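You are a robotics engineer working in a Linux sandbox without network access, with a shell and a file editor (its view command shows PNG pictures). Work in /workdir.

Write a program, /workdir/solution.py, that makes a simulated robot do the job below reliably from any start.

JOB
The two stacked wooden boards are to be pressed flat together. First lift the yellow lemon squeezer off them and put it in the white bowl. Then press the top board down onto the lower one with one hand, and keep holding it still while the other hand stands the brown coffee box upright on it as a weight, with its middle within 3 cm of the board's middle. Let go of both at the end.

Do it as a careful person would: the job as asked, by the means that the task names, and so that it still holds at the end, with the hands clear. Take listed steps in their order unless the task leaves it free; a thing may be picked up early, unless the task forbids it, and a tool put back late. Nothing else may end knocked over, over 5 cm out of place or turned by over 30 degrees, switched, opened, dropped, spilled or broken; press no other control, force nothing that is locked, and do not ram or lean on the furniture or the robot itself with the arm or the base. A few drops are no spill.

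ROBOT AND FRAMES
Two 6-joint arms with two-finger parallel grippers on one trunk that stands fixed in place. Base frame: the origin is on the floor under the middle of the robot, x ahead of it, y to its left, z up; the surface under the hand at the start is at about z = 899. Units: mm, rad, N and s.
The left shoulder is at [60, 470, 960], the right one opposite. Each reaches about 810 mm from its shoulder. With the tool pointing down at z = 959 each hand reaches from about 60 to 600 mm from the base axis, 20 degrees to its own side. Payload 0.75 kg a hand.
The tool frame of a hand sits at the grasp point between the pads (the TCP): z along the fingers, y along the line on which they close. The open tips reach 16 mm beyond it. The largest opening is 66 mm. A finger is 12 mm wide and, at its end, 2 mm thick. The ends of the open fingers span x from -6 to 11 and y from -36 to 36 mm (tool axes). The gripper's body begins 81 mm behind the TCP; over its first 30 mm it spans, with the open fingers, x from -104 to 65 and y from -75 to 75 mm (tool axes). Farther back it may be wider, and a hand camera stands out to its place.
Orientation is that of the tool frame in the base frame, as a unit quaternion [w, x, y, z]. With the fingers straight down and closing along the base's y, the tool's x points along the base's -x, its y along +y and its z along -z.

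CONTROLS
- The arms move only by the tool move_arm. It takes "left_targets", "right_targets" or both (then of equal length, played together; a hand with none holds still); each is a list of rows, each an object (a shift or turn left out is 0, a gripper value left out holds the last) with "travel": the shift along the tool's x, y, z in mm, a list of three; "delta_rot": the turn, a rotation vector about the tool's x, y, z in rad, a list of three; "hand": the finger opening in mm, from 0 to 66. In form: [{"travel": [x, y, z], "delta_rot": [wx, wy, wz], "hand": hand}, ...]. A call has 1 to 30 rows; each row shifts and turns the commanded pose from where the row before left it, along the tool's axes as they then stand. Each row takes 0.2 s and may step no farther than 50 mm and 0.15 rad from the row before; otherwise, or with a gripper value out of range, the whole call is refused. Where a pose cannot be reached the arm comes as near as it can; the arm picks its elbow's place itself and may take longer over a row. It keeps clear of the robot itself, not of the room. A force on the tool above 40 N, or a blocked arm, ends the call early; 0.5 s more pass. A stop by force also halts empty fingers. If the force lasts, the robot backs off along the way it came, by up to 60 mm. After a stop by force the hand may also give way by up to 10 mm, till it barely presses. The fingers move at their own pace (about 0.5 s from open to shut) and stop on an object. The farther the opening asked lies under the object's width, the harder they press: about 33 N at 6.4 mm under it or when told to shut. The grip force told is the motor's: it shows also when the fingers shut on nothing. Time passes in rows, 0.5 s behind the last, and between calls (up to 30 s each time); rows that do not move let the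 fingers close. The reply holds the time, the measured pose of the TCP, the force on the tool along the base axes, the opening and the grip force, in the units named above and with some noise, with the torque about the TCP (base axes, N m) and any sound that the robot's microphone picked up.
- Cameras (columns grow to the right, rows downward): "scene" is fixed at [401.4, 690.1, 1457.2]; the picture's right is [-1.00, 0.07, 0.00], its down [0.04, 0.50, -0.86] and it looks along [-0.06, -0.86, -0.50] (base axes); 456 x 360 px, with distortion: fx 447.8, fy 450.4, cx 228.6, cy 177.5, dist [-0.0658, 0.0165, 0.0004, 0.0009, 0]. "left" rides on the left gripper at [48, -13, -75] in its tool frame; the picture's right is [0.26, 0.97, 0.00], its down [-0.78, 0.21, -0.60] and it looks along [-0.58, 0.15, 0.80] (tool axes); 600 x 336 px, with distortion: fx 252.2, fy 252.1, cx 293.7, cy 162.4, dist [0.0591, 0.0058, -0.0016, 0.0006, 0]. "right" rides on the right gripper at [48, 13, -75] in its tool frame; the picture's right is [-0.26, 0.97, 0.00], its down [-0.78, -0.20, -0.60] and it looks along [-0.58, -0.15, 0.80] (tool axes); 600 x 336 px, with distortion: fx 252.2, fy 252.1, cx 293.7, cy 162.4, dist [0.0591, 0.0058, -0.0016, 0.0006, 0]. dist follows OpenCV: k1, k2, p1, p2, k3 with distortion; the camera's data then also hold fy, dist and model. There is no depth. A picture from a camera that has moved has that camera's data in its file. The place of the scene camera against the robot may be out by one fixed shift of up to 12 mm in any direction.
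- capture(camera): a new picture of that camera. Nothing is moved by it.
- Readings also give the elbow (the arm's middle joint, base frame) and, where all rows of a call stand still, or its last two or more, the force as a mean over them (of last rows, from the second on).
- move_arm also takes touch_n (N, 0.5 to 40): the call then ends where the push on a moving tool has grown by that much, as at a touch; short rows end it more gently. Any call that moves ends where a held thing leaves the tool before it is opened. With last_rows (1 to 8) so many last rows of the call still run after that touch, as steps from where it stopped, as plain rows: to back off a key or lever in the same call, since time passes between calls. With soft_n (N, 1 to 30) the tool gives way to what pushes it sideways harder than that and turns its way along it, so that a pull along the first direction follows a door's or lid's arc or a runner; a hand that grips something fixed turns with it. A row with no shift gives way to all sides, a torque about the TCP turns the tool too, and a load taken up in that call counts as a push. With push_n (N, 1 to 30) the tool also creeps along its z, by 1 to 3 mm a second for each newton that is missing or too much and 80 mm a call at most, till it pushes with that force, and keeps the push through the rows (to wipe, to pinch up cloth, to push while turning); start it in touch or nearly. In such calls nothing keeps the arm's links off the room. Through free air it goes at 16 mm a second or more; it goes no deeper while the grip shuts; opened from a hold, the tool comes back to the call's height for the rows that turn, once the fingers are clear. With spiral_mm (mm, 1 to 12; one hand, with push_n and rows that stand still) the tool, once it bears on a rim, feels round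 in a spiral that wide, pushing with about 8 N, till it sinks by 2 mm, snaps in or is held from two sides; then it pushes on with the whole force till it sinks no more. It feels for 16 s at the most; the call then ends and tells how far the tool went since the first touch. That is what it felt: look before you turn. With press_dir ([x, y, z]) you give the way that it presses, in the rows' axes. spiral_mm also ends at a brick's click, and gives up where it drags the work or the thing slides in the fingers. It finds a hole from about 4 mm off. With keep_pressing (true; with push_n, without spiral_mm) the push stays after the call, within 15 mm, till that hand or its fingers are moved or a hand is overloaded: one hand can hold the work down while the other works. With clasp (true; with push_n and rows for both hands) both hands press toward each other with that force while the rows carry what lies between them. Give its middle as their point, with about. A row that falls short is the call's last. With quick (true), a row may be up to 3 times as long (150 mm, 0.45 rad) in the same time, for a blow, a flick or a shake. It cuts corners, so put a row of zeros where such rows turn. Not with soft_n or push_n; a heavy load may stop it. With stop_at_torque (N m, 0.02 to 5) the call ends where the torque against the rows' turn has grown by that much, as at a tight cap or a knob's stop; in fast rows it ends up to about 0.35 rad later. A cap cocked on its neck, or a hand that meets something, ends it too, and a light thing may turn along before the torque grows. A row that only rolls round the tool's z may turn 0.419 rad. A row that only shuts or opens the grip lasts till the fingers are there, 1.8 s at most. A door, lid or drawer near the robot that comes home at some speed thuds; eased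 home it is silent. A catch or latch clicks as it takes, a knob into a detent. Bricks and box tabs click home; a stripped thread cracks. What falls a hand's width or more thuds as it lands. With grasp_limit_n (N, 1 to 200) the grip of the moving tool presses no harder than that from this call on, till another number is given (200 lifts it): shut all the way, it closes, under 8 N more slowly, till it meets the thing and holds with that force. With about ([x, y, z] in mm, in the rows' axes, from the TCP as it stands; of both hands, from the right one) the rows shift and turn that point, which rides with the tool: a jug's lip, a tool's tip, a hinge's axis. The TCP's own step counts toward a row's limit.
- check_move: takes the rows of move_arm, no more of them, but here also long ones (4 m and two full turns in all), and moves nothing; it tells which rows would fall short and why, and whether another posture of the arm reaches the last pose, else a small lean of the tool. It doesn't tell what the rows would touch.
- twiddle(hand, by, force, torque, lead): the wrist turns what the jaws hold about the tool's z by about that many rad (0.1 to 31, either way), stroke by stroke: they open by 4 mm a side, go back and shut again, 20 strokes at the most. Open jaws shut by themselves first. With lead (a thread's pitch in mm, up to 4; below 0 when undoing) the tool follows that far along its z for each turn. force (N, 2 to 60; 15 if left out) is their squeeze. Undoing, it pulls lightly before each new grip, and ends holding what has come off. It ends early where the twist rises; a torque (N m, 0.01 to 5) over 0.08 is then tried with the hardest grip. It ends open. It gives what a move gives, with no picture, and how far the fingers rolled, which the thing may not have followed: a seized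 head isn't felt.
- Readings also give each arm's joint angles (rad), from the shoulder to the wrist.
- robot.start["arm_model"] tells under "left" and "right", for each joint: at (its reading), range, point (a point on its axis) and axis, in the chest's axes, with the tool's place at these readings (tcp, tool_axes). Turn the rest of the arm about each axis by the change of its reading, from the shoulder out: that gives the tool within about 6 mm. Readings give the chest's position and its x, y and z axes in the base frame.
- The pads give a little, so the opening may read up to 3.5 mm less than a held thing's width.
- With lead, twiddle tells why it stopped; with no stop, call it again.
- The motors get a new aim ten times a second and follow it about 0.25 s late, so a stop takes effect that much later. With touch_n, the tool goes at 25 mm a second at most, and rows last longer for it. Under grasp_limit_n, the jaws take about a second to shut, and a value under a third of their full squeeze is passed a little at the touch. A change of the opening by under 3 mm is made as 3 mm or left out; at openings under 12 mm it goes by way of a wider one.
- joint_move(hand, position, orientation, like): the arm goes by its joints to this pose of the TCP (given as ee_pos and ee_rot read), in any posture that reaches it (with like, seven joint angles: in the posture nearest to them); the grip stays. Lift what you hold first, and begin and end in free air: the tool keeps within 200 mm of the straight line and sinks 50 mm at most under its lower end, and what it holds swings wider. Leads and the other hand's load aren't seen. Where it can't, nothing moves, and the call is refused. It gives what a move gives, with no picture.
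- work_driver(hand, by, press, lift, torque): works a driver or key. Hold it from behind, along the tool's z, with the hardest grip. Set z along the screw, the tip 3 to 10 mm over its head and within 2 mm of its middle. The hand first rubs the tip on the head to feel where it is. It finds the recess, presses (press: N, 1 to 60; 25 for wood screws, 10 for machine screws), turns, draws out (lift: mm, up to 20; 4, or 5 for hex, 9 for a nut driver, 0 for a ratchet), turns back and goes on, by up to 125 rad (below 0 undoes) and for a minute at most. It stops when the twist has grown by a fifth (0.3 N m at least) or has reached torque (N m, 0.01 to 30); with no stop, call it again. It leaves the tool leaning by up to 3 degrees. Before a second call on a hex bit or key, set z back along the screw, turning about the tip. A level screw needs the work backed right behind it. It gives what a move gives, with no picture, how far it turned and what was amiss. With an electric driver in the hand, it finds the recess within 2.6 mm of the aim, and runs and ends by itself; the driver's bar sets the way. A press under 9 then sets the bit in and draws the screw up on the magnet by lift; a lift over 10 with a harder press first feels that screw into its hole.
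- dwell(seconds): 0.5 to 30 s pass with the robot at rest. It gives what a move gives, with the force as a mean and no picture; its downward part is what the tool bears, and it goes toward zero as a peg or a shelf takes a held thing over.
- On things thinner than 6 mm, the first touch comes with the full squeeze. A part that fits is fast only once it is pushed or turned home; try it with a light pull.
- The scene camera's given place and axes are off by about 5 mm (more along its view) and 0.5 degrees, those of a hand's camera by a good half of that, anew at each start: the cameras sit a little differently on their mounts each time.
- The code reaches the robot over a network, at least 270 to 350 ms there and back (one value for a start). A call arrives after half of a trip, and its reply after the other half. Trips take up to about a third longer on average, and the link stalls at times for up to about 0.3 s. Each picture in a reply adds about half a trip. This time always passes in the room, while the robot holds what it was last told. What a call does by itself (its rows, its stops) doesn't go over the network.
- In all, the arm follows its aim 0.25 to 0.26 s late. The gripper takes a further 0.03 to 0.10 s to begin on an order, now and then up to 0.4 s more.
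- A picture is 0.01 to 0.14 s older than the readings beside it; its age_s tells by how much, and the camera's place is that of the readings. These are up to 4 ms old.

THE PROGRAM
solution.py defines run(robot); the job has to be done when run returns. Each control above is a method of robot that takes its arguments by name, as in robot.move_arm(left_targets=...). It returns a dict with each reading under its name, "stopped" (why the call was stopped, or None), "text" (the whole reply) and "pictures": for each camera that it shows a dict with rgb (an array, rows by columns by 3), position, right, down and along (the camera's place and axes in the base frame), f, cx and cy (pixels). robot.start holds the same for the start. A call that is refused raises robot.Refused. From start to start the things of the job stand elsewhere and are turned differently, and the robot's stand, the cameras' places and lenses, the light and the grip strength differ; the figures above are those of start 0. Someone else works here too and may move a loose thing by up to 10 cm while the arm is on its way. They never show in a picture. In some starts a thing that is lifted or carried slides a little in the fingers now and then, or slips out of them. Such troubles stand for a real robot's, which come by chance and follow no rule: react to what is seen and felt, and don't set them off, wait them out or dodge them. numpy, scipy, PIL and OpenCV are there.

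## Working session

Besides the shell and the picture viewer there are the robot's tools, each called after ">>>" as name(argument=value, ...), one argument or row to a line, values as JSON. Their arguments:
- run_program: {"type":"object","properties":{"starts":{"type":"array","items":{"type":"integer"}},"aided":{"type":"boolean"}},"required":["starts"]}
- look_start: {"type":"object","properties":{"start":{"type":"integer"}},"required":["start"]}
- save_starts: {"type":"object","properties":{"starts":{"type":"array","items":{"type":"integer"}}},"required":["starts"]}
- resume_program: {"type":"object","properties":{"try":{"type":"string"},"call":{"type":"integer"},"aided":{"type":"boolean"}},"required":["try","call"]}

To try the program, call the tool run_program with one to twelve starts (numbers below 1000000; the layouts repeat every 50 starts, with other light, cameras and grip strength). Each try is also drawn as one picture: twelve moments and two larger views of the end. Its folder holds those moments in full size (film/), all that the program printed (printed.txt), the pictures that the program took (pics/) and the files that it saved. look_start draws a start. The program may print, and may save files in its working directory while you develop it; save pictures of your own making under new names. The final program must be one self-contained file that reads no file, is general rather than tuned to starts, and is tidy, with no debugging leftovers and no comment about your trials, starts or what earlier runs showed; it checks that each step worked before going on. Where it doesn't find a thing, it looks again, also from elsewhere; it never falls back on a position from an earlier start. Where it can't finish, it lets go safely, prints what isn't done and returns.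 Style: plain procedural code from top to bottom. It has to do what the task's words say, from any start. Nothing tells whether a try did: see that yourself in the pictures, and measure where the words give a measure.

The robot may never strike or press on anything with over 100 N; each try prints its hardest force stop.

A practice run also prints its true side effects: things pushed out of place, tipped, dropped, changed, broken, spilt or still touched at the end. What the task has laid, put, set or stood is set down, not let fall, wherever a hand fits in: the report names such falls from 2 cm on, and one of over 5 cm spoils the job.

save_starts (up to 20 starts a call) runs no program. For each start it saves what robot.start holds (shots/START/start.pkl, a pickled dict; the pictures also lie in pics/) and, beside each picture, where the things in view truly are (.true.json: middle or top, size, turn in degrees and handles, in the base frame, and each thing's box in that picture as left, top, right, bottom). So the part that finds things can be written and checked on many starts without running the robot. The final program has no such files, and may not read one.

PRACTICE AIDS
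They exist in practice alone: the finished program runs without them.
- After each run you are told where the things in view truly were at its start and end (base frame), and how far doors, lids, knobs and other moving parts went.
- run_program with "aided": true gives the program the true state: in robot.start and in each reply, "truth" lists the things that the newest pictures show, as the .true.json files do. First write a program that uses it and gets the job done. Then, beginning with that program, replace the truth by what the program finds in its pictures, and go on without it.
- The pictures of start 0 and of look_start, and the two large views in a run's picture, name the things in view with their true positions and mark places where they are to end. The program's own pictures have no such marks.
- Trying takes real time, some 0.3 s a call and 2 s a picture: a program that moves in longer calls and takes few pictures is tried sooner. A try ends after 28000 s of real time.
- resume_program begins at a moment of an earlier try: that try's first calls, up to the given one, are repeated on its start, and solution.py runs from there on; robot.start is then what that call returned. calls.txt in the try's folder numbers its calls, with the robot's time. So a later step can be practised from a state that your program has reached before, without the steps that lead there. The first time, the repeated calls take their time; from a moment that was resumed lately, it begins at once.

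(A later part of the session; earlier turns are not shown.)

View /workdir/dev/t.png

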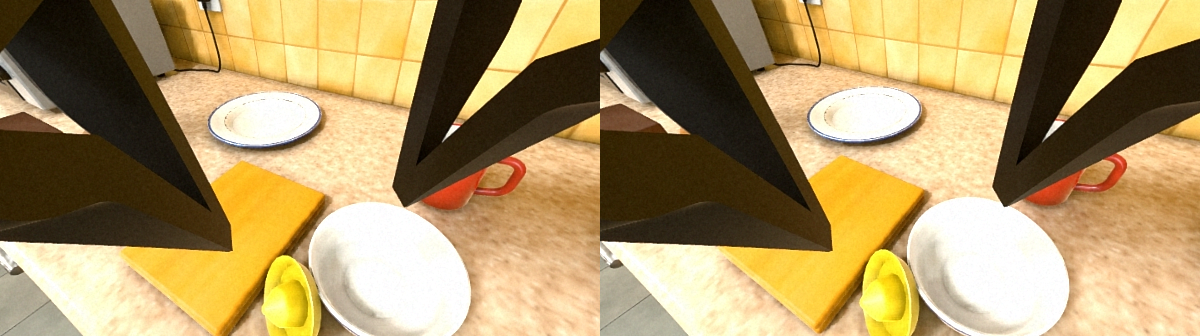

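```bash
cd /workdir && wc -l dev/main.py dev/main_v4.py && cat dev/main.py
```

```text
  778 dev/main.py
  723 dev/main_v4.py
 1501 total
"""Put the lemon squeezer in the bowl, hold the top board down and stand the coffee box on it.

The right hand moves the squeezer and presses the board, the left hand moves the box. Things are
found by their colour and by fitting their shape to the outline in a picture. As the arms are soft,
each place is measured against the hand that goes there, and again from close by.
Lengths are in mm, headings and tilts in degrees.
"""
import itertools

import cv2
import numpy as np
from scipy.ndimage import map_coordinates
from scipy.optimize import least_squares, minimize
from scipy.spatial.transform import Rotation

UP = np.array([0.0, 0.0, 1.0])
LEVEL = np.array([1.0, 1.0, 0.0])
COUNTER_Z = 900
BOARDS_HEIGHT = 24
BOWL_HEIGHT = 59
SQUEEZER_GRIP_HEIGHT = 26
SQUEEZER_CARRY_Z = COUNTER_Z + BOWL_HEIGHT + SQUEEZER_GRIP_HEIGHT + 30
BOX_GRIP_HEIGHT = 105
PRESS_FORCE = 15
# A soft arm that presses straight down creeps outward, so the press leans back against that.
PRESS_WAY = np.array([-0.14, -0.14, -0.98])
SHOULDERS = {'left': np.array([60.0, 470, 960]), 'right': np.array([60.0, -470, 960])}
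EASY_REACH = 572

# Outline of one finger as its hand's camera sees it, in tool axes, for an opening of 0.
FINGER = np.array([[14.4, 17.1, -14], [9.3, 0.2, 16.6], [-1.2, 0.1, 16.6], [-15.7, 4.1, -24]])

# A place in a hand's picture (column, row) that the fingers leave free.
AHEAD = (294, 100)


# Shapes

def ring(radius, height):
    angles = np.linspace(0, 2 * np.pi, 24, endpoint=False)
    return np.c_[radius * np.cos(angles), radius * np.sin(angles), np.full(24, height)]


def block(length, width, bottom, top):
    return np.array(list(itertools.product((-length / 2, length / 2), (-width / 2, width / 2), (bottom, top))))


def squeezer_shape(tilt=0):
    """Upright, its origin is its middle; tipped about the x axis, it lies under the highest point of its rim."""
    shape = Rotation.from_euler('x', tilt, degrees=True).apply(np.vstack([ring(33, 0), ring(42, 16), ring(3, 36)]))
    rim = shape[24:48]
    return shape - [0, rim[rim[:, 2].argmax(), 1] if tilt else 0, shape[:, 2].min()]


# For each thing: the points that span its coloured part, the heights on which it may stand,
# the turns from which a search starts, and the groups of things that may stand in front of it.
ON_EITHER = (COUNTER_Z, COUNTER_Z + BOARDS_HEIGHT)
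ANY_TURN = (0, 0.8, 1.6, 2.4)
THINGS = {
    'squeezer': {'shape': squeezer_shape(),
                 'feet': ON_EITHER, 'yaws': [0], 'fronts': [[], ['bowl']]},
    'bowl': {'shape': np.vstack([ring(53, 22), ring(69, BOWL_HEIGHT)]),
             'feet': [COUNTER_Z], 'yaws': [0], 'fronts': [['squeezer', 'box']]},
    'board': {'shape': block(200, 160, 8, BOARDS_HEIGHT),
              'feet': [COUNTER_Z], 'yaws': ANY_TURN, 'fronts': [['squeezer', 'bowl', 'box']]},
    'box': {'shape': block(85, 50, 0, 140),
            'feet': ON_EITHER, 'yaws': ANY_TURN, 'fronts': [[]]},
}
# A squeezer that falls between board and bowl is propped up by the board, leans on the bowl or rests on both.
TIPPED = {
    'propped': {'shape': squeezer_shape(27), 'feet': ON_EITHER[:1], 'yaws': [0], 'fronts': [['bowl']]},
    'leaning': {'shape': squeezer_shape(-62), 'feet': ON_EITHER[:1], 'yaws': [0], 'fronts': [['bowl']]},
    'bridging': {'shape': squeezer_shape(-40), 'feet': ON_EITHER[1:], 'yaws': [0], 'fronts': [['bowl']]},
}
THINGS.update(TIPPED)


def apart(a, b):
    return np.hypot(a[0] - b[0], a[1] - b[1])


def in_work_area(spots):
    return (spots[..., 0] > 220) & (spots[..., 0] < 720) & (np.abs(spots[..., 1]) < 480)


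# Pictures

def straighten(picture):
    """The picture without its distortion, its lens matrix, its blank border and its axes."""
    lens = np.array([[picture['f'], 0, picture['cx']], [0, picture['fy'], picture['cy']], [0, 0, 1]])
    dist = np.array(picture['dist'], float)
    rgb = cv2.GaussianBlur(cv2.undistort(picture['rgb'], lens, dist).astype(np.float32), (0, 0), 0.8)
    blank = cv2.undistort(np.full(rgb.shape[:2], 255, np.uint8), lens, dist) < 255
    return rgb, lens, blank, np.array([picture['right'], picture['down'], picture['along']], float)


def pixels(matrix, points):
    projected = points @ matrix.T
    return projected[..., :2] / np.maximum(projected[..., 2:], 1.0)


def sample(image, uv):
    return map_coordinates(image, [uv[..., 1], uv[..., 0]], order=1, mode='nearest')


def on_plane(view, uv, height):
    rays = np.concatenate([uv, np.ones_like(uv[..., :1])], -1) @ np.linalg.inv(view['matrix']).T
    return view['eye'] + rays * (height - view['eye'][2]) / np.minimum(rays[..., 2:], -1e-5)


def finger_outlines(opening):
    finger = FINGER + [0, opening / 2, 0]
    return np.array([finger, finger[::-1] * [1, -1, 1]])


def measure_mount(rig, hand, picture):
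    """Find where a hand's camera truly sits on the tool, from the outline of the dark fingers."""
    rgb, lens, _, camera_axes = straighten(picture)
    tcp, axes = tool_pose(rig, hand)
    turn, told = camera_axes @ axes, axes.T @ (picture['position'] - tcp)
    shade = np.sqrt(rgb.max(2))
    outlines = finger_outlines(opening_of(rig, hand))
    along = np.linspace(0.1, 0.9, 8)[:, None, None, None]
    points = (outlines[:, :-1] * (1 - along) + outlines[:, 1:] * along).reshape(-1, 3)
    sides = np.tile(np.diff(pixels(lens @ turn, outlines - told), axis=1).reshape(-1, 2), (len(along), 1))
    outward = np.c_[-sides[:, 1], sides[:, 0]] / np.linalg.norm(sides, axis=1, keepdims=True)
    place = told
    for step, gap in ((1.5, 3.0), (0.3, 1.5)):
        places = place + step * np.array(list(itertools.product(range(-8, 9), repeat=3)))
        uv = pixels(lens @ turn, points - places[:, None])
        contrast = sample(shade, uv + gap * outward) - sample(shade, uv - gap * outward)
        place = places[contrast.sum(1).argmax()]
    return {'turn': turn, 'matrix': lens @ turn, 'told': told, 'place': place}


def colour_margins(red, yellow, light):
    """By how much each pixel suits each thing (above 0) or doesn't; colours are log ratios against the counter's."""
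    hue = red - np.interp(yellow, [-0.3, 0, 0.4, 0.8, 2.4], [-0.3, 0, 0.13, 0.18, 0.25])
    rules = {
        'squeezer': [(-0.11 - hue) / 0.2, (yellow + 0.7 * light - 0.2) / 0.5, (light + 1.2) / 0.4],
        'bowl': [(-0.1 - 0.6 * red - 0.4 * yellow - 0.2 * light) / 0.12, (0.2 - yellow) / 0.2, (light + 0.8) / 0.4],
        'board': [(0.13 - np.abs(hue)) / 0.2, (yellow + light - 0.3) / 0.5, (light + 1.1) / 0.4],
        'box': [(hue - 0.05) / 0.14, (0.7 - red) / 0.2, (1.8 - yellow) / 0.6, (-0.45 - light) / 0.5, (light + 1.9) / 0.4],
    }
    margins = {name: np.min(rule, 0).astype(np.float32) for name, rule in rules.items()}
    margins['box'] = cv2.morphologyEx(margins['box'], cv2.MORPH_CLOSE, np.ones((7, 7)))
    return margins | dict.fromkeys(TIPPED, margins['squeezer'])


def make_view(rig, camera, picture):
    rgb, lens, hidden, camera_axes = straighten(picture)
    eye = pivot = np.array(picture['position'], float)
    mount = rig['mounts'].get(camera)
    if mount:
        axes = camera_axes.T @ mount['turn']
        pivot = eye - axes @ mount['told']
        eye = pivot + axes @ mount['place']
        cover = hidden.astype(np.uint8)
        for uv in pixels(mount['matrix'], finger_outlines(opening_of(rig, camera)) - mount['place']):
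            uv[[0, 3]] += 8 * (uv[[0, 3]] - uv[[1, 2]])
            cv2.fillPoly(cover, [uv.round().astype(np.int32)], 1)
        hidden = cv2.dilate(cover, np.ones((7, 7))) > 0
    view = {'matrix': lens @ camera_axes, 'eye': eye, 'pivot': pivot, 'hidden': hidden, 'lean': 0.04 if mount else 0.01}
    r, g, b = np.log(rgb + 4).transpose(2, 0, 1)
    red, yellow, light = r - g, g - b, np.maximum(r, g)
    light -= np.percentile(light[~hidden], 75)
    if camera not in rig['tints']:
        spots = on_plane(view, np.indices(hidden.shape)[::-1].transpose(1, 2, 0), COUNTER_Z)
        counter = in_work_area(spots) & ~hidden & (light > -0.7) & (yellow < 0.9)
        rig['tints'][camera] = np.median(red[counter]), np.median(yellow[counter])
    view['margins'] = colour_margins(red - rig['tints'][camera][0], yellow - rig['tints'][camera][1], light)
    view['dark'] = light < -0.85
    return view


def look(rig, camera):
    return make_view(rig, camera, rig['robot'].capture(camera=camera)['pictures'][camera])


# Finding things. A pose is x, y, z of the foot, the yaw, and two angles by which the camera leans unknowingly.

def drawn(view, points, pose):
    placed = points @ Rotation.from_rotvec(pose[3] * UP).as_matrix().T + pose[:3]
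    leaned = (placed - view['pivot']) @ Rotation.from_rotvec([pose[4], pose[5], 0]).as_matrix().T
    return pixels(view['matrix'], leaned + view['pivot'] - view['eye'])


def silhouette(view, name, pose, shrink=1):
    hull = cv2.convexHull((drawn(view, THINGS[name]['shape'], pose) / shrink).round().astype(np.int32))
    return cv2.fillConvexPoly(np.zeros(view['hidden'][::shrink, ::shrink].shape, np.uint8), hull, 1) > 0


def readings(view, name):
    """Ways to read a view for a thing: its colour as it is, looser and stricter, since glare shifts it.

    Each has the match of the pixels, from 0 to 1, and those that tell nothing, as something may stand in front.
    """
    for slack, others in itertools.product((0, 0.4, -0.4, 0.8), THINGS[name]['fronts']):
        match = np.clip(0.5 + view['margins'][name] + slack, 0, 1)
        fronts = [view['margins'][other] > 0 for other in others] + [view['dark'] & (name != 'box')]
        front = cv2.morphologyEx((np.any(fronts, 0) & (match < 0.5)).astype(np.uint8), cv2.MORPH_OPEN, np.ones((7, 7)))
        yield dict(view, match=match, unknown=view['hidden'] | (front > 0))


def fit_area(view, name, start, span):
    """Shift and turn a thing's shape till it covers its colour best."""
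    votes = np.where(view['unknown'], -0.1, 2 * view['match'] - 1)[::3, ::3]
    steps = np.diag(np.r_[span, 0, 0])[:4]

    def cost(change):
        return 2 * change @ change - votes[silhouette(view, name, start + change @ steps, 3)].sum()

    options = {'initial_simplex': np.eye(5)[:, :4] - 0.2, 'xatol': 0.05, 'fatol': 2}
    return start + minimize(cost, np.zeros(4), method='Nelder-Mead', options=options).x @ steps


def outline(view, name, pose):
    """Points along the outline of a thing's shape, and the outward direction in the picture at each."""
    shape = THINGS[name]['shape']
    uv = drawn(view, shape, pose)
    loop = cv2.convexHull(uv.astype(np.float32), returnPoints=False)[:, 0]
    loop = np.r_[loop, loop[0]]
    sides = np.diff(uv[loop], axis=0)
    way = np.r_[0, np.cumsum(np.linalg.norm(sides, axis=1))]
    marks = np.arange(0, way[-1], max(3, way[-1] / 600))
    points = np.array([np.interp(marks, way, shape[loop, axis]) for axis in range(3)]).T
    sides = sides[np.searchsorted(way, marks, side='right') - 1]
    return points, np.c_[sides[:, 1], -sides[:, 0]] / np.linalg.norm(sides, axis=1, keepdims=True)


def fit_outline(view, name, pose, expected, spread):
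    """Draw a thing's outline onto the edges of its colour; None where the picture doesn't bear it out."""
    match, unknown = view['match'], view['unknown']
    unsure = cv2.dilate(unknown.astype(np.float32), np.ones((3, 3)))
    unsure[:3] = unsure[-3:] = unsure[:, :3] = unsure[:, -3:] = 1
    for reach in (14, 8, 4, 3):
        points, outward = outline(view, name, pose)
        uv = drawn(view, points, pose)
        offsets = np.arange(-reach, reach + 0.1, 0.25)
        across = outward[:, None]
        lines = uv[:, None] + offsets[:, None] * across
        drop = sum(sample(match, lines - gap * across) - sample(match, lines + gap * across) for gap in (0.7, 2)) / 2
        drop *= sample(unsure, lines) == 0
        best = np.arange(len(uv)), (drop * (1 - 0.3 * (offsets / reach) ** 2)).argmax(1)
        seen = sample(unsure, uv) == 0
        used = seen & (drop[best] > 0.2)
        if used.sum() < 10:
            return None
        points, outward, edge = points[used], outward[used], lines[best][used]

        def misses(trial):
            return ((drawn(view, points, trial) - edge) * outward).sum(1)

        def residuals(trial):
            miss = misses(trial) * 3 / reach
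            return np.r_[np.sign(miss) * np.sqrt(np.log1p(miss ** 2)) * reach / 9, (trial - expected) / spread]

        pose = least_squares(residuals, pose, x_scale=[5, 5, 5, 0.05, 0.03, 0.03], max_nfev=12).x
    inside = silhouette(view, name, pose) & ~unknown
    filled = (match[inside] > 0.5).sum() / max(inside.sum(), 1)
    edged = (np.abs(misses(pose)) < 2).sum() / seen.sum()
    strain = np.linalg.norm((pose - expected) / spread)
    if filled < 0.7 or edged < 0.6 or strain > 4.5:
        return None
    return {'name': name, 'pose': pose, 'at': pose[:3], 'seen': seen.mean(), 'view': view,
            'score': filled * edged * np.sqrt(seen.mean()) - 0.01 * strain ** 2}


def best_of(fits):
    return max(filter(None, fits), key=lambda fit: fit['score'], default=None)


def best_reading(view, name, fits_in):
    """The best fit from the readings of a view, which are tried in turn till one is convincing."""
    best = None
    for reading in readings(view, name):
        best = best_of([best, *fits_in(reading)])
        if best and best['score'] > 0.75 * np.sqrt(best['seen']):
            break
    return best


def fits_on_patches(view, name):
    thing = THINGS[name]
    spread = [300, 300, 6 + np.ptp(thing['feet']) / 3, 3, view['lean'], view['lean']]
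    patches = ((view['match'] > 0.5) & ~view['unknown']).astype(np.uint8)
    _, _, stats, middles = cv2.connectedComponentsWithStats(cv2.morphologyEx(patches, cv2.MORPH_OPEN, np.ones((3, 3))))
    for area, middle in zip(stats[1:, cv2.CC_STAT_AREA], middles[1:]):
        for height, yaw in itertools.product(thing['feet'], thing['yaws']):
            spot = on_plane(view, middle, height + thing['shape'][:, 2].mean())
            start = np.array([spot[0], spot[1], height, yaw, 0, 0])
            if area > 40 and in_work_area(spot) and area > 0.15 * silhouette(view, name, start).sum():
                pose = fit_area(view, name, start, [30, 30, 0, 0.5])
                fit = fit_outline(view, name, pose, np.r_[pose[:2], np.mean(thing['feet']), pose[3:]], spread)
                if fit and fit['seen'] > 0.45 and fit['score'] > max(0.58, 0.66 * np.sqrt(fit['seen'])):
                    yield fit


def find(view, name):
    """Search the whole work area in a view for a thing."""
    return best_reading(view, name, lambda reading: fits_on_patches(reading, name))


def fit_near(view, name, expected, spread):
    def fits_in(reading):
        starts = expected, fit_area(reading, name, expected, spread[:4])
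        return [fit_outline(reading, name, start, expected, spread) for start in starts]

    return best_reading(view, name, fits_in)


def follow(view, name, pose, shift, rise=6):
    """Find a thing again, even if it is mostly hidden, about as far from a known pose as is given."""
< truncated lines 318-438 >
...eight):
    tcp, axes = tool_pose(rig, hand)
    if tcp[2] < height:
        settle(rig, hand, np.r_[tcp[:2], height], axes, 15, step=10)


def back_off(rig, hand, distance):
    tcp, axes = tool_pose(rig, hand)
    settle(rig, hand, tcp - distance * axes[:, 2], axes, 15, step=12)


# Looking for things and closing in on them

def aim_camera(rig, hand, target, distance):
    """Place the hand so that its camera has the target in free view."""
    mount = rig['mounts'][hand]
    sight = np.linalg.solve(mount['matrix'], [*AHEAD, 1])
    offset = mount['place'] + distance * sight / np.linalg.norm(sight)
    heading = bearing(hand, target) if hand == 'right' else bearing(hand, target) / 2 - 45
    poses = []
    for axes in (pointing(heading, tilt) for tilt in range(10, 46, 3)):
        tcp = target - axes @ offset
        poses.append((np.r_[tcp[:2], max(tcp[2], COUNTER_Z + 190)], axes))
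    settle(rig, hand, *min(poses, key=lambda pose: stretch(hand, *pose)), 30, step=25)


def seek(rig, hand, name):
    """Get a good view of a thing: where it was last seen, where the scene camera sees it, or round about."""
    height = np.mean(THINGS[name]['feet']) + THINGS[name]['shape'][:, 2].mean()
    own_side = ([300, -60], [650, 420]) if hand == 'left' else ([300, -400], [650, 200])
    for detour in (0, 0), (0, 0), (70, 0), (0, 70), (0, -70), (-70, 0), (0, 200), (0, -200), (0, 0):
        believed = rig['places'][name]
        aim_camera(rig, hand, np.r_[np.clip(believed[:2] + detour, *own_side), height], 370 if name == 'board' else 290)
        fit = find(look(rig, hand), name)
        confirmed = fit and fit['seen'] > 0.6 and apart(fit['at'], believed) < 80
        if not confirmed:
            fit = best_of([fit, find(look(rig, 'scene'), name)])
        if fit:
            rig['places'][name] = fit['at']
        if confirmed:
            return fit
    return None


def close_in(rig, hand, fit, height, axes, stand_offs, play):
    """Bring the open fingers round a thing, centring them on it anew at each stand-off; False if it has moved."""
    name, planned = fit['name'], fit['at']
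    for stage, stand_off in enumerate(stand_offs):
        within, shift = (3, 5) if stage else (8, 15)
        for _ in range(3):
            aimed = fit['at']
            settle(rig, hand, aimed + height * UP + stand_off, axes, within, 2 * within)
            fit = follow(look(rig, hand), name, fit['pose'], shift, rise=0.7 * shift)
            if not fit:
                return False
            rig['places'][name] = fit['at']
            if apart(fit['at'], planned) > 28:
                return False
            aside = (tool_pose(rig, hand)[0] - stand_off - fit['at']) @ axes[:, 1]
            if abs(aside) < 0.8 * shift and apart(fit['at'], aimed) < shift + 3:
                break
    settle(rig, hand, fit['at'] + height * UP, axes, play, step=8)
    return apart(tool_pose(rig, hand)[0], fit['at']) < 3 * play


# The steps of the job

def steepest(place, least_tilt=20):
    """The heading and the least tilt with which the right hand gets to a place with ease."""
    return easiest('right', place, [(bearing('right', place), tilt) for tilt in range(least_tilt, 56, 2)])


def take_squeezer(rig, squeezer):
    """Grip the squeezer by its cone; gives the tilt of the hand, or None."""
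    heading, tilt = steepest(squeezer['at'] + SQUEEZER_GRIP_HEIGHT * UP)
    axes = pointing(heading, tilt)
    open_to(rig, 'right', 52)
    stand_offs = axes @ [22, 0, -62], 18 * UP - axes @ [-6, 0, 8] * LEVEL
    if close_in(rig, 'right', squeezer, SQUEEZER_GRIP_HEIGHT, axes, stand_offs, 2):
        grip(rig, 'right', 15)
        if holds(rig, 'right') and 28 < opening_of(rig, 'right') < 44:
            return tilt
    return None


def lower_into_bowl(rig, bowl, tilt):
    """Carry the held squeezer over the bowl and lower it; whether it then rests on the bottom, still held.

    The load hides most of the bowl. So a doubt about its place counts, unless a free look has cleared it before.
    """
    over = np.r_[bowl['at'][:2], SQUEEZER_CARRY_Z]
    axes = pointing(*steepest(over, max(tilt - 12, 20)))
    rise(rig, 'right', SQUEEZER_CARRY_Z + 5)
    if not carry(rig, 'right', over, axes, 5, 8, step=25):
        return False
    below = follow(look(rig, 'right'), 'bowl', bowl['pose'], 12)
    if not below or apart(below['at'], over) > 20:
        if all(apart(over, doubted) > 12 for doubted in rig['doubts']):
            rig['doubts'].append(over)
            return False
        below = bowl
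    bottom = below['at'] + (SQUEEZER_GRIP_HEIGHT + 7) * UP
    carry(rig, 'right', bottom + 15 * UP, axes, 4, step=10)
    return set_down(rig, 'right') and tool_pose(rig, 'right')[0][2] < bottom[2] + 18


def put_back(rig, tcp, axes):
    """Set the squeezer, if it is still held, down where it was taken up."""
    rise(rig, 'right', SQUEEZER_CARRY_Z - 10)
    carry(rig, 'right', np.r_[tcp[:2], SQUEEZER_CARRY_Z], axes, 5, 8)
    carry(rig, 'right', tcp + 15 * UP, axes, 4, step=10)
    set_down(rig, 'right')


def leave_squeezer(rig):
    if rig['gripping']['right']:
        release(rig, 'right')
    rise(rig, 'right', COUNTER_Z + 140)
    open_to(rig, 'right', 66)


def move_squeezer(rig, squeezer, bowl):
    """One attempt; whether the squeezer was set down in the bowl."""
    tilt = take_squeezer(rig, squeezer)
    if not tilt:
        return False
    taken = tool_pose(rig, 'right')
    laid = lower_into_bowl(rig, bowl, tilt)
    if not laid:
        put_back(rig, *taken)
    rig['places']['squeezer'] = tool_pose(rig, 'right')[0]
    return laid


def find_tipped(rig, bowl):
    """Look for a squeezer that lies tipped between board and bowl."""
    aim_camera(rig, 'right', 0.6 * bowl['at'] + 0.4 * rig['places']['board'] + 40 * UP, 290)
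    view = look(rig, 'right')
    fits = [find(view, name) for name in TIPPED]
    return best_of(fit for fit in fits if fit and abs(fit['pose'][3]) < 0.8 and apart(fit['at'], bowl['at']) < 170)


def right_squeezer(rig, tipped, bowl):
    """Take a tipped squeezer by its raised edge and lay it on the board, where it settles on its foot."""
    height = THINGS[tipped['name']]['shape'][:, 2].max() + 4
    heading = np.degrees(tipped['pose'][3])
    axes = pointing(*easiest('right', tipped['at'] + height * UP, [(heading, tilt) for tilt in range(20, 56, 2)]))
    open_to(rig, 'right', 40)
    if not close_in(rig, 'right', tipped, height, axes, (axes @ [22, 0, -62], 24 * UP), 3):
        return
    grip(rig, 'right', 15)
    outward = (tipped['at'] - bowl['at']) * LEVEL / apart(tipped['at'], bowl['at'])
    lifted = tool_pose(rig, 'right')[0] + 35 * outward + 60 * UP
    carry(rig, 'right', lifted, axes, 8, step=10)
    if carry(rig, 'right', np.r_[rig['places']['board'][:2], lifted[2]], axes, 8):
        rig['places']['squeezer'] = rig['places']['board']
        set_down(rig, 'right')


def has_squeezer(bowl):
    view = bowl['view']
    yellow = (view['margins']['squeezer'] > 0) & silhouette(view, 'bowl', bowl['pose'])
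    return yellow.sum() > 0.5 * silhouette(view, 'squeezer', bowl['pose'] + [0, 0, 7, 0, 0, 0]).sum()


def put_squeezer_in_bowl(rig):
    """A squeezer that has slipped from the fingers is taken up again and set down, wherever it fell."""
    bowl = seek(rig, 'right', 'bowl')
    for _ in range(10):
        if not bowl:
            return False
        laid = False
        squeezer = seek(rig, 'right', 'squeezer')
        if not squeezer or 45 < apart(squeezer['at'], bowl['at']) < 105:
            squeezer = best_of([squeezer, find_tipped(rig, bowl)])
        if not squeezer:
            break
        if squeezer['name'] in TIPPED:
            right_squeezer(rig, squeezer, bowl)
        else:
            laid = move_squeezer(rig, squeezer, bowl)
        leave_squeezer(rig)
        bowl = seek(rig, 'right', 'bowl')
        if laid and (not bowl or has_squeezer(bowl)):
            return True
    return bool(bowl) and has_squeezer(bowl)


def bear_on_board(rig):
    push(rig, 'right', PRESS_WAY, PRESS_FORCE, 18, keep_pressing=True)
    rig['pressing'] = not rig['now']['stopped'] and rig['now']['right_wrist_force'][2] > 0.6 * PRESS_FORCE


def ease_off_board(rig):
    tcp, axes = tool_pose(rig, 'right')
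    if tcp[2] < COUNTER_Z + 70:
        move(rig, 'right', tcp - 65 * PRESS_WAY, axes, step=10)
    rise(rig, 'right', COUNTER_Z + 110)


def pressing_spot(board):
    """A spot near the near right corner of the board, which leaves its middle free."""
    corners = Rotation.from_rotvec(board['pose'][3] * UP).apply(block(152, 110, BOARDS_HEIGHT, BOARDS_HEIGHT)) + board['at']
    return min(corners, key=lambda corner: corner[0] + corner[1])


def press_board(rig):
    """Press the shut fingers on the top board, and keep them there."""
    for _ in range(3):
        ease_off_board(rig)
        board = seek(rig, 'right', 'board')
        if not board:
            return False
        spot = pressing_spot(board)
        axes = pointing(*easiest('right', spot, [(heading, 40, -90) for heading in range(8, 45, 4)]))
        from_tips = 3 * UP - 16 * axes[:, 2]
        settle(rig, 'right', spot + from_tips + [-30, 0, 90], axes, 15, step=25)
        board = follow(look(rig, 'right'), 'board', board['pose'], 12)
        if not board or apart(pressing_spot(board), spot) > 30:
            continue
        touch = pressing_spot(board) + from_tips
        open_to(rig, 'right', 0)
        settle(rig, 'right', touch + 15 * UP, axes, 4, 6)
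        bear_on_board(rig)
        if rig['pressing'] and abs(tool_pose(rig, 'right')[0][2] - touch[2]) < 14:
            rig['pressed'] = board
            return True
    return False


def take_box(rig, box):
    """Grip the box across its thickness, high up; gives the heading and tilt of the hand, or None."""
    square = (np.degrees(box['pose'][3]) + 150) % 180 - 150
    inward = np.sign(bearing('left', box['at']) - square)
    choices = [(square + inward * skew, tilt) for skew, tilt in ((0, 45), (4, 45), (4, 52), (8, 52), (8, 60), (12, 60))]
    angles = easiest('left', box['at'] + BOX_GRIP_HEIGHT * UP, choices)
    axes = pointing(*angles)
    # The open fingers leave little room, so their tips come beside the box only at the last stand-off.
    stand_offs = axes @ [32, 0, -115], axes @ [0, 0, -84], axes @ [0, 0, -60]
    if close_in(rig, 'left', box, BOX_GRIP_HEIGHT, axes, stand_offs, 4):
        grip(rig, 'left', 20)
        if 44 < opening_of(rig, 'left') < 54:
            return angles
        open_to(rig, 'left', 66)
    back_off(rig, 'left', 110)
    return None


def box_hang(rig, hang):
    """How far the foot of the held box lies under the TCP, as it may have slid in the fingers."""
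    tcp = tool_pose(rig, 'left')[0]
    fit = follow(look(rig, 'left'), 'box', np.r_[tcp - hang * UP, yaw_of(rig, 'left')], 4, rise=15)
    return max(hang, tcp[2] - fit['at'][2]) if fit else hang


def lower_onto_board(rig, board, heading, tilt):
    """Carry the held box over the middle of the pressed board and stand it there; whether that was done.

    A box that slides to the fingertips as it is lifted is put back instead, for a new grip.
    """
    middle, hang = np.r_[crossing(board, rig['pressed'])[:2], board['at'][2] + BOARDS_HEIGHT], BOX_GRIP_HEIGHT
    last_heading, _ = easiest('left', middle + (hang + 38) * UP, [(turned, tilt) for turned in range(-90, -50, 2)])
    start = tool_pose(rig, 'left')[0]
    for share in (0, 0.35, 0.7, 1):
        axes = pointing(heading + share * (last_heading - heading), tilt)
        place = (start + share * (middle - start))[:2]
        if not carry(rig, 'left', np.r_[place, middle[2] + hang + 38], axes, 4 if share == 1 else 12, 12, step=12):
            return False
        hang, before = box_hang(rig, hang), hang
        if share == 0 and hang > BOX_GRIP_HEIGHT + 30:
            set_down(rig, 'left')
            return False
        if hang > before + 8 and share < 1:
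            rise(rig, 'left', middle[2] + hang + 43)
    if not rig['pressing']:
        bear_on_board(rig)
    settle(rig, 'left', middle + (hang + 10) * UP, axes, 4, 6, step=8)
    return set_down(rig, 'left') and rig['pressing']


def box_on_middle(rig, board):
    """Whether a new look shows the box, just let go, standing upright near the middle of the board."""
    yaw = yaw_of(rig, 'left')
    aim_camera(rig, 'left', board['at'] + BOARDS_HEIGHT * UP, 370)
    board = follow(look(rig, 'left'), 'board', board['pose'], 10)
    if not board:
        return False
    expected = np.r_[board['at'] + BOARDS_HEIGHT * UP, yaw, board['pose'][4:]]
    box = fit_near(board['view'], 'box', expected, [25, 25, 3, 0.2, 0.008, 0.008])
    return bool(box) and apart(box['at'], board['at']) < 23


def stand_box_on_board(rig):
    board = seek(rig, 'left', 'board')
    if not board or (apart(board['at'], rig['pressed']['at']) > 50 and not press_board(rig)):
        return False
    for _ in range(6):
        box = seek(rig, 'left', 'box')
        if not box:
            return False
        angles = take_box(rig, box)
        if angles:
            stood = lower_onto_board(rig, board, *angles)
            rig['places']['box'] = tool_pose(rig, 'left')[0]
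            open_to(rig, 'left', 66)
            back_off(rig, 'left', 110)
            if stood and box_on_middle(rig, board):
                return True
    return False


def let_go(rig):
    """Set down whatever is still held, and take both hands clear."""
    for hand in ('left', 'right'):
        if set_down(rig, hand):
            release(rig, hand)
    ease_off_board(rig)
    for hand in ('left', 'right'):
        if tool_pose(rig, hand)[0][2] < COUNTER_Z + 180:
            back_off(rig, hand, 110)


def run(robot):
    rig = {'robot': robot, 'now': robot.start, 'mounts': {}, 'tints': {}, 'places': {}, 'doubts': [],
           'gripping': {'left': False, 'right': False}, 'pressing': False, 'pressed': None}
    pictures = robot.start['pictures']
    for hand in ('left', 'right'):
        rig['mounts'][hand] = measure_mount(rig, hand, pictures[hand])
    views = [make_view(rig, camera, picture) for camera, picture in pictures.items()]
    for name in ('board', 'squeezer', 'bowl', 'box'):
        fit = best_of(find(view, name) for view in views)
        rig['places'][name] = fit['at'] if fit else rig['places'].get('board', np.array([450.0, 0, COUNTER_Z]))

    steps = [(put_squeezer_in_bowl, 'put the lemon squeezer in the bowl'),
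             (press_board, 'press the top board down'),
             (stand_box_on_board, 'stand the coffee box on the middle of the board')]
    try:
        settle(rig, 'left', SHOULDERS['left'] + [190, -140, 190], pointing(-50, 5), 30, step=25)
        while steps and steps[0][0](rig):
            steps.pop(0)
    except robot.Refused as refusal:
        print('A move was refused:', refusal)
    let_go(rig)
    for _, words in steps:
        print('Not done:', words)
```

```bash
cd /workdir && sed -n 314,442p dev/main.py
```

```text
    return fit_near(view, name, np.r_[pose[:4], 0, 0], [shift, shift, rise, 0.07, view['lean'], view['lean']])


def crossing(*fits):
    """One place from the fits of several cameras, each of which tells its distance better than its direction."""
    sights = [(fit['at'] - fit['view']['eye']) * LEVEL for fit in fits]
    weights = [np.outer(sight, sight) / (sight @ sight) + 0.1 * np.eye(3) for sight in sights]
    return np.linalg.solve(sum(weights), sum(weight @ fit['at'] for weight, fit in zip(weights, fits)))


# Moving

def tool_pose(rig, hand):
    w, x, y, z = rig['now'][hand + '_ee_rot']
    return np.array(rig['now'][hand + '_ee_pos'], float), Rotation.from_quat([x, y, z, w]).as_matrix()


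def yaw_of(rig, hand):
    along = tool_pose(rig, hand)[1][:, 2]
    return np.arctan2(along[1], along[0])


def opening_of(rig, hand):
    return rig['now'][hand + '_gripper_width']


def holds(rig, hand):
    return rig['gripping'][hand] and opening_of(rig, hand) > 1.5


def pointing(heading, tilt, roll=0):
    """Tool axes with the fingers tilted from straight down toward a heading."""
    return Rotation.from_euler('ZYZ', [heading, 180 - tilt, roll], degrees=True).as_matrix()


def bearing(hand, place):
    return np.degrees(np.arctan2(place[1] - SHOULDERS[hand][1], place[0] - SHOULDERS[hand][0]))


def stretch(hand, tcp, axes):
    """How far the wrist would lie beyond its easy reach from the shoulder; 0 within it."""
    return max(0, np.linalg.norm(tcp - 200 * axes[:, 2] - SHOULDERS[hand]) - EASY_REACH)


def easiest(hand, tcp, choices):
    """The first (heading, tilt[, roll]) with which the hand reaches a place with ease, else the nearest to it."""
    return min(choices, key=lambda angles: stretch(hand, tcp, pointing(*angles)))


def send(rig, hand, rows, **options):
    rig['now'] = rig['robot'].move_arm(**{hand + '_targets': rows}, **options)
    stopped = rig['now']['stopped']
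    if stopped and 'left the tool' in stopped:
        rig['gripping'][hand] = False
    if stopped or hand == 'right':
        rig['pressing'] = False


def move(rig, hand, tcp, axes, step=25):
    """Go straight toward a pose by as much as the measured pose lacks."""
    start, start_axes = tool_pose(rig, hand)
    turn = Rotation.from_matrix(start_axes.T @ axes).as_rotvec()
    count = int(np.clip(np.ceil(max(np.linalg.norm(tcp - start) / step, np.linalg.norm(turn) / 0.12)), 1, 30))
    rows = []
    for row in range(count):
        row_axes = start_axes @ Rotation.from_rotvec(turn * row / count).as_matrix()
        rows.append({'travel': (row_axes.T @ (tcp - start) / count).tolist(), 'delta_rot': (turn / count).tolist()})
    send(rig, hand, rows)


def settle(rig, hand, tcp, axes, within, height_within=None, step=15):
    """Move on against the joints' friction till the hand is at a pose, or rests on something above it."""
    held = holds(rig, hand)
    for _ in range(9):
        move(rig, hand, tcp, axes, step)
        reached = tool_pose(rig, hand)[0]
        above = reached[2] - tcp[2]
        if apart(reached, tcp) < within and abs(above) < (height_within or within):
            return
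        if (above > 0 and rig['now'][hand + '_wrist_force'][2] > 14) or (held and not holds(rig, hand)):
            return


def carry(rig, hand, *goal, **options):
    """Settle with a held thing; whether it is still in the fingers."""
    if holds(rig, hand):
        settle(rig, hand, *goal, **options)
    return holds(rig, hand)


def open_to(rig, hand, opening):
    rig['gripping'][hand] = False
    send(rig, hand, [{'hand': opening}], grasp_limit_n=200)


def grip(rig, hand, force):
    send(rig, hand, [{'hand': 0}], grasp_limit_n=force)
    rig['gripping'][hand] = True


def release(rig, hand):
    """Open no wider than it takes to let go: spread in the squeezer's dish, the fingers would wedge there."""
    open_to(rig, hand, 66 if hand == 'left' else min(opening_of(rig, hand) + 8, 66))


def push(rig, hand, way, force, rows, **options):
    send(rig, hand, [{}] * rows, push_n=force, press_dir=(tool_pose(rig, hand)[1].T @ way).tolist(), **options)


def set_down(rig, hand):
    """Lower a held thing gently till it sinks no more; whether it is still in the fingers then."""
    for _ in range(8):
        height = tool_pose(rig, hand)[0][2]
        if holds(rig, hand):
            push(rig, hand, -UP, 3, 14)
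        if height - tool_pose(rig, hand)[0][2] < 4:
            break
    return holds(rig, hand)


def rise(rig, hand, height):
    tcp, axes = tool_pose(rig, hand)
    if tcp[2] < height:
        settle(rig, hand, np.r_[tcp[:2], height], axes, 15, step=10)


def back_off(rig, hand, distance):
    tcp, axes = tool_pose(rig, hand)
    settle(rig, hand, tcp - distance * axes[:, 2], axes, 15, step=12)
```

```bash
cd /workdir && cat dev/fake4.py && cat dev/tail.py && cat dev/tipfit.py && ls runs | tail -20
```

```text
# staged drops between board and bowl
import random as _rnd, time as _time
_rnd.seed(_time.time());_lib=lower_into_bowl;_drops=[0]
def _tr(rig,tag):
    T={}
    for c in('scene','right'):
        for t in rig['robot'].r.capture(camera=c)['truth']: T[t['name']+('' if t['name']!='wooden board' or t['centre'][2]>912 else '2')]=t
    _TXT.append('     TRUE %s '%tag+' '.join('%s%s t%d'%(n[:6],[round(c) for c in T[n]['centre']],T[n]['tilt']) for n in('lemon squeezer','cereal bowl','wooden board') if n in T))
def lower_into_bowl(rig,bowl,tilt):
    if _drops[0]>=NDROP: return _lib(rig,bowl,tilt)
    b=np.array(_TR['bowl']['centre']);w=(np.array(_TR['board']['centre'])-b)*LEVEL;w/=np.linalg.norm(w)
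    D=_rnd.uniform(*DRANGE);at=np.r_[(b+D*w)[:2],SQUEEZER_CARRY_Z-5]
    rise(rig,'right',SQUEEZER_CARRY_Z+5)
    if carry(rig,'right',at,pointing(*steepest(at,max(tilt-6,20))),4,8,step=25):
        _drops[0]+=1;release(rig,'right');_tr(rig,'drop D=%.0f'%D)
    return False
_dob=right_squeezer
def right_squeezer(rig,t,bowl):
    _tr(rig,'before %s'%t['name']);r=_dob(rig,t,bowl);_tr(rig,'lifted %s'%r);return r
_rel=release
def release(rig,hand):
    _tr(rig,'release');_rel(rig,hand)
_grip=grip
def grip(rig,hand,f):
    _grip(rig,hand,f);_tr(rig,'gripped')
def press_board(rig): return False
NDROP=1;DRANGE=(75,105)


# ---- development logging ----
import pickle as _pk, sys as _sys
_LOG=[];_TXT=[];_TR={}
_NM={'lemon squeezer':'squeezer','cereal bowl':'bowl','wooden board':'board','ground coffee box':'box'}
def _where():
    f=_sys._getframe(2);n=[]
    while f:
        if f.f_code.co_name in('put_squeezer_in_bowl','take_squeezer','lower_into_bowl','press_board','take_box','lower_onto_board','stand_box_on_board','let_go','seek','close_in','rise','back_off','box_hang','box_on_middle','right_box','free_squeezer','ease_off_board','set_down','put_back','right_squeezer'): n.append(f.f_code.co_name+':%d'%f.f_lineno)
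        f=f.f_back
    return '<'.join(n[:2])
def _truth(r):
    for t in r.get('truth') or []:
        if t['name'] in _NM and not(t['name']=='wooden board' and t['centre'][2]<912): _TR[_NM[t['name']]]=t
class _Robot:
    def __init__(s,r): s.r=r;s.start=r.start;s.Refused=r.Refused;_LOG.append(('start',r.start));_truth(r.start)
    def capture(s,camera):
        r=s.r.capture(camera=camera);_LOG.append(('cap '+_where(),r));_truth(r)
        _TXT.append('%d cap %s %s '%(len(_LOG)-1,camera,_where())+' '.join('%s%s t%d'%(_NM[t['name']],[round(c) for c in t['centre']],t['tilt']) for t in r.get('truth') or [] if t['name'] in('lemon squeezer','ground coffee box')));return r
    def __getattr__(s,name):
        def call(**k):
            r=getattr(s.r,name)(**k);_LOG.append((_where(),r));h='left' if 'left_targets' in k else 'right'
            _TXT.append('%d   mv %s t%.0f %s %s F%s w%.1f %s %s %s'%(len(_LOG)-1,h[0],r['t'],_where(),[round(c) for c in r[h+'_ee_pos']],[round(c) for c in r[h+'_wrist_force']],r[h+'_gripper_width'],'push' if 'push_n' in k else '',('STOP '+r['stopped'][:90]) if r['stopped'] else '',r.get('sound') or ''));return r
        return call
def _wrap(f):
    def g(view,name,*a,**k):
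        fit=f(view,name,*a,**k);t=_TR.get(name);s='None'
        if fit:
            s='at %s yaw %.0f lean %s seen %.2f score %.2f'%(np.round(fit['at']).astype(int),np.degrees(fit['pose'][3]),np.degrees(fit['pose'][4:]).round(1),fit['seen'],fit['score'])
            if a: s+=' shift %s'%np.round(fit['at']-a[0][:3],1)
            if t: s+=' err %s'%np.round(fit['at']-[*t['centre'][:2],t['foot_top_z'][0]-12*(name=='board')]).astype(int)
        _TXT.append('%d     %s %s %s'%(len(_LOG)-1,f.__name__,name,s));_FITS.append((len(_LOG)-1,f.__name__,name,a,k,fit and fit['pose']));return fit
    return g
_fn=fit_near
def fit_near(view,name,*a):
    fit=_fn(view,name,*a)
    if _sys._getframe(1).f_code.co_name=='box_on_middle':
        b=_sys._getframe(1).f_locals['board'];_TXT.append('     CHECK measured %s true %s'%(fit and np.round(fit['at']-b['at'])[:2],np.array(_TR['box']['centre'][:2])-_TR['board']['centre'][:2] if _TR else ''))
    return fit
def _peek(f):
    def g(rig,hand,*a,**k):
        r=rig['robot'].r.capture(camera=hand);n='coffee' if hand=='left' else 'squeezer'
        _TXT.append('     PEEK before %s %s'%(f.__name__,[(t['centre'],t['yaw'],t['tilt']) for t in r.get('truth') or [] if n in t['name']]))
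        return f(rig,hand,*a,**k)
    return g
grip=_peek(grip);back_off=_peek(back_off)
_FITS=[];find=_wrap(find);follow=_wrap(follow);_run=run
def run(robot):
    try: _run(_Robot(robot))
    finally:
        _pk.dump(_LOG,open('log.pkl','wb'));_pk.dump(_FITS,open('fits.pkl','wb'));open('trace.txt','w').write('\n'.join(_TXT)+'\n')
import sys,glob,re,pickle,numpy as np
sys.path.insert(0,'dev')
import main as M
from multiprocessing import Pool
SQ=M.THINGS['squeezer']['shape']
def tipped(angle):
    shape=M.Rotation.from_euler('x',angle,degrees=True).apply(SQ);rim=shape[24:48]
    return shape-[0,rim[rim[:,2].argmax(),1],shape[:,2].min()]
POSES={'propped':(27,900),'leaning':(-62,900),'bridge':(-40,924)}
for n,(a,f) in POSES.items(): M.THINGS[n]={'shape':tipped(a),'feet':[f],'yaws':[0],'fronts':[['bowl']]}
def job(r):
    L=pickle.load(open(r+'/log.pkl','rb'));st=L[0][1]
    rig={'now':st,'mounts':{},'tints':{}}
    for h in('left','right'): rig['mounts'][h]=M.measure_mount(rig,h,st['pictures'][h])
    for c,p in st['pictures'].items(): M.make_view(rig,c,p)
    out=[];cnt={}
    for i,(w,rep) in enumerate(L[1:],1):
        if not w.startswith('cap'): rig['now']=rep;continue
        if 'right' not in rep['pictures']: continue
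        T={t['name']:t for t in rep['truth']}
        t=T.get('lemon squeezer');b=T.get('cereal bowl')
        if not t or not b or t['tilt']<15 or 'lower_into' in w: continue
        key=(round(t['tilt']/6),w.split()[1].split(':')[0]);cnt[key]=cnt.get(key,0)+1
        if cnt[key]>3 or key[1]=='seek' and cnt[key]==1: continue
        v=M.make_view(rig,'right',rep['pictures']['right'])
        bf=M.find(v,'bowl');off=(bf['at']-[*b['centre'][:2],900]) if bf else np.zeros(3)
        s='%s %3d %-8s t%3d z%d '%(r[5:],i,key[1][:8],t['tilt'],t['centre'][2])
        for n in ('squeezer',*POSES):
            v['margins'][n]=v['margins']['squeezer'];f=M.find(v,n)
            if f:
                sh=M.THINGS[n]['shape'];c=M.Rotation.from_rotvec(f['pose'][3]*M.UP).apply((sh[:24].mean(0)+sh[48:].mean(0))/2)+f['at']
                s+='| %s %.2f y%3.0f e%s '%(n[:4],f['score'],np.degrees(f['pose'][3]),np.round(c-t['centre']-off).astype(int))
        out.append(s)
    return out
if __name__=='__main__':
    for o in Pool(8).map(job,[r for a in sys.argv[1:] for r in sorted(glob.glob(a))]):
        for s in o: print(s)
036_start109
036_start110
036_start120
036_start156
036_start59
036_start71
036_start77
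036_start82
037_start59
037_start70
038_start120
038_start156
038_start82
038_start90
039_start110
039_start120
039_start156
039_start71
039_start82
039_start90
```

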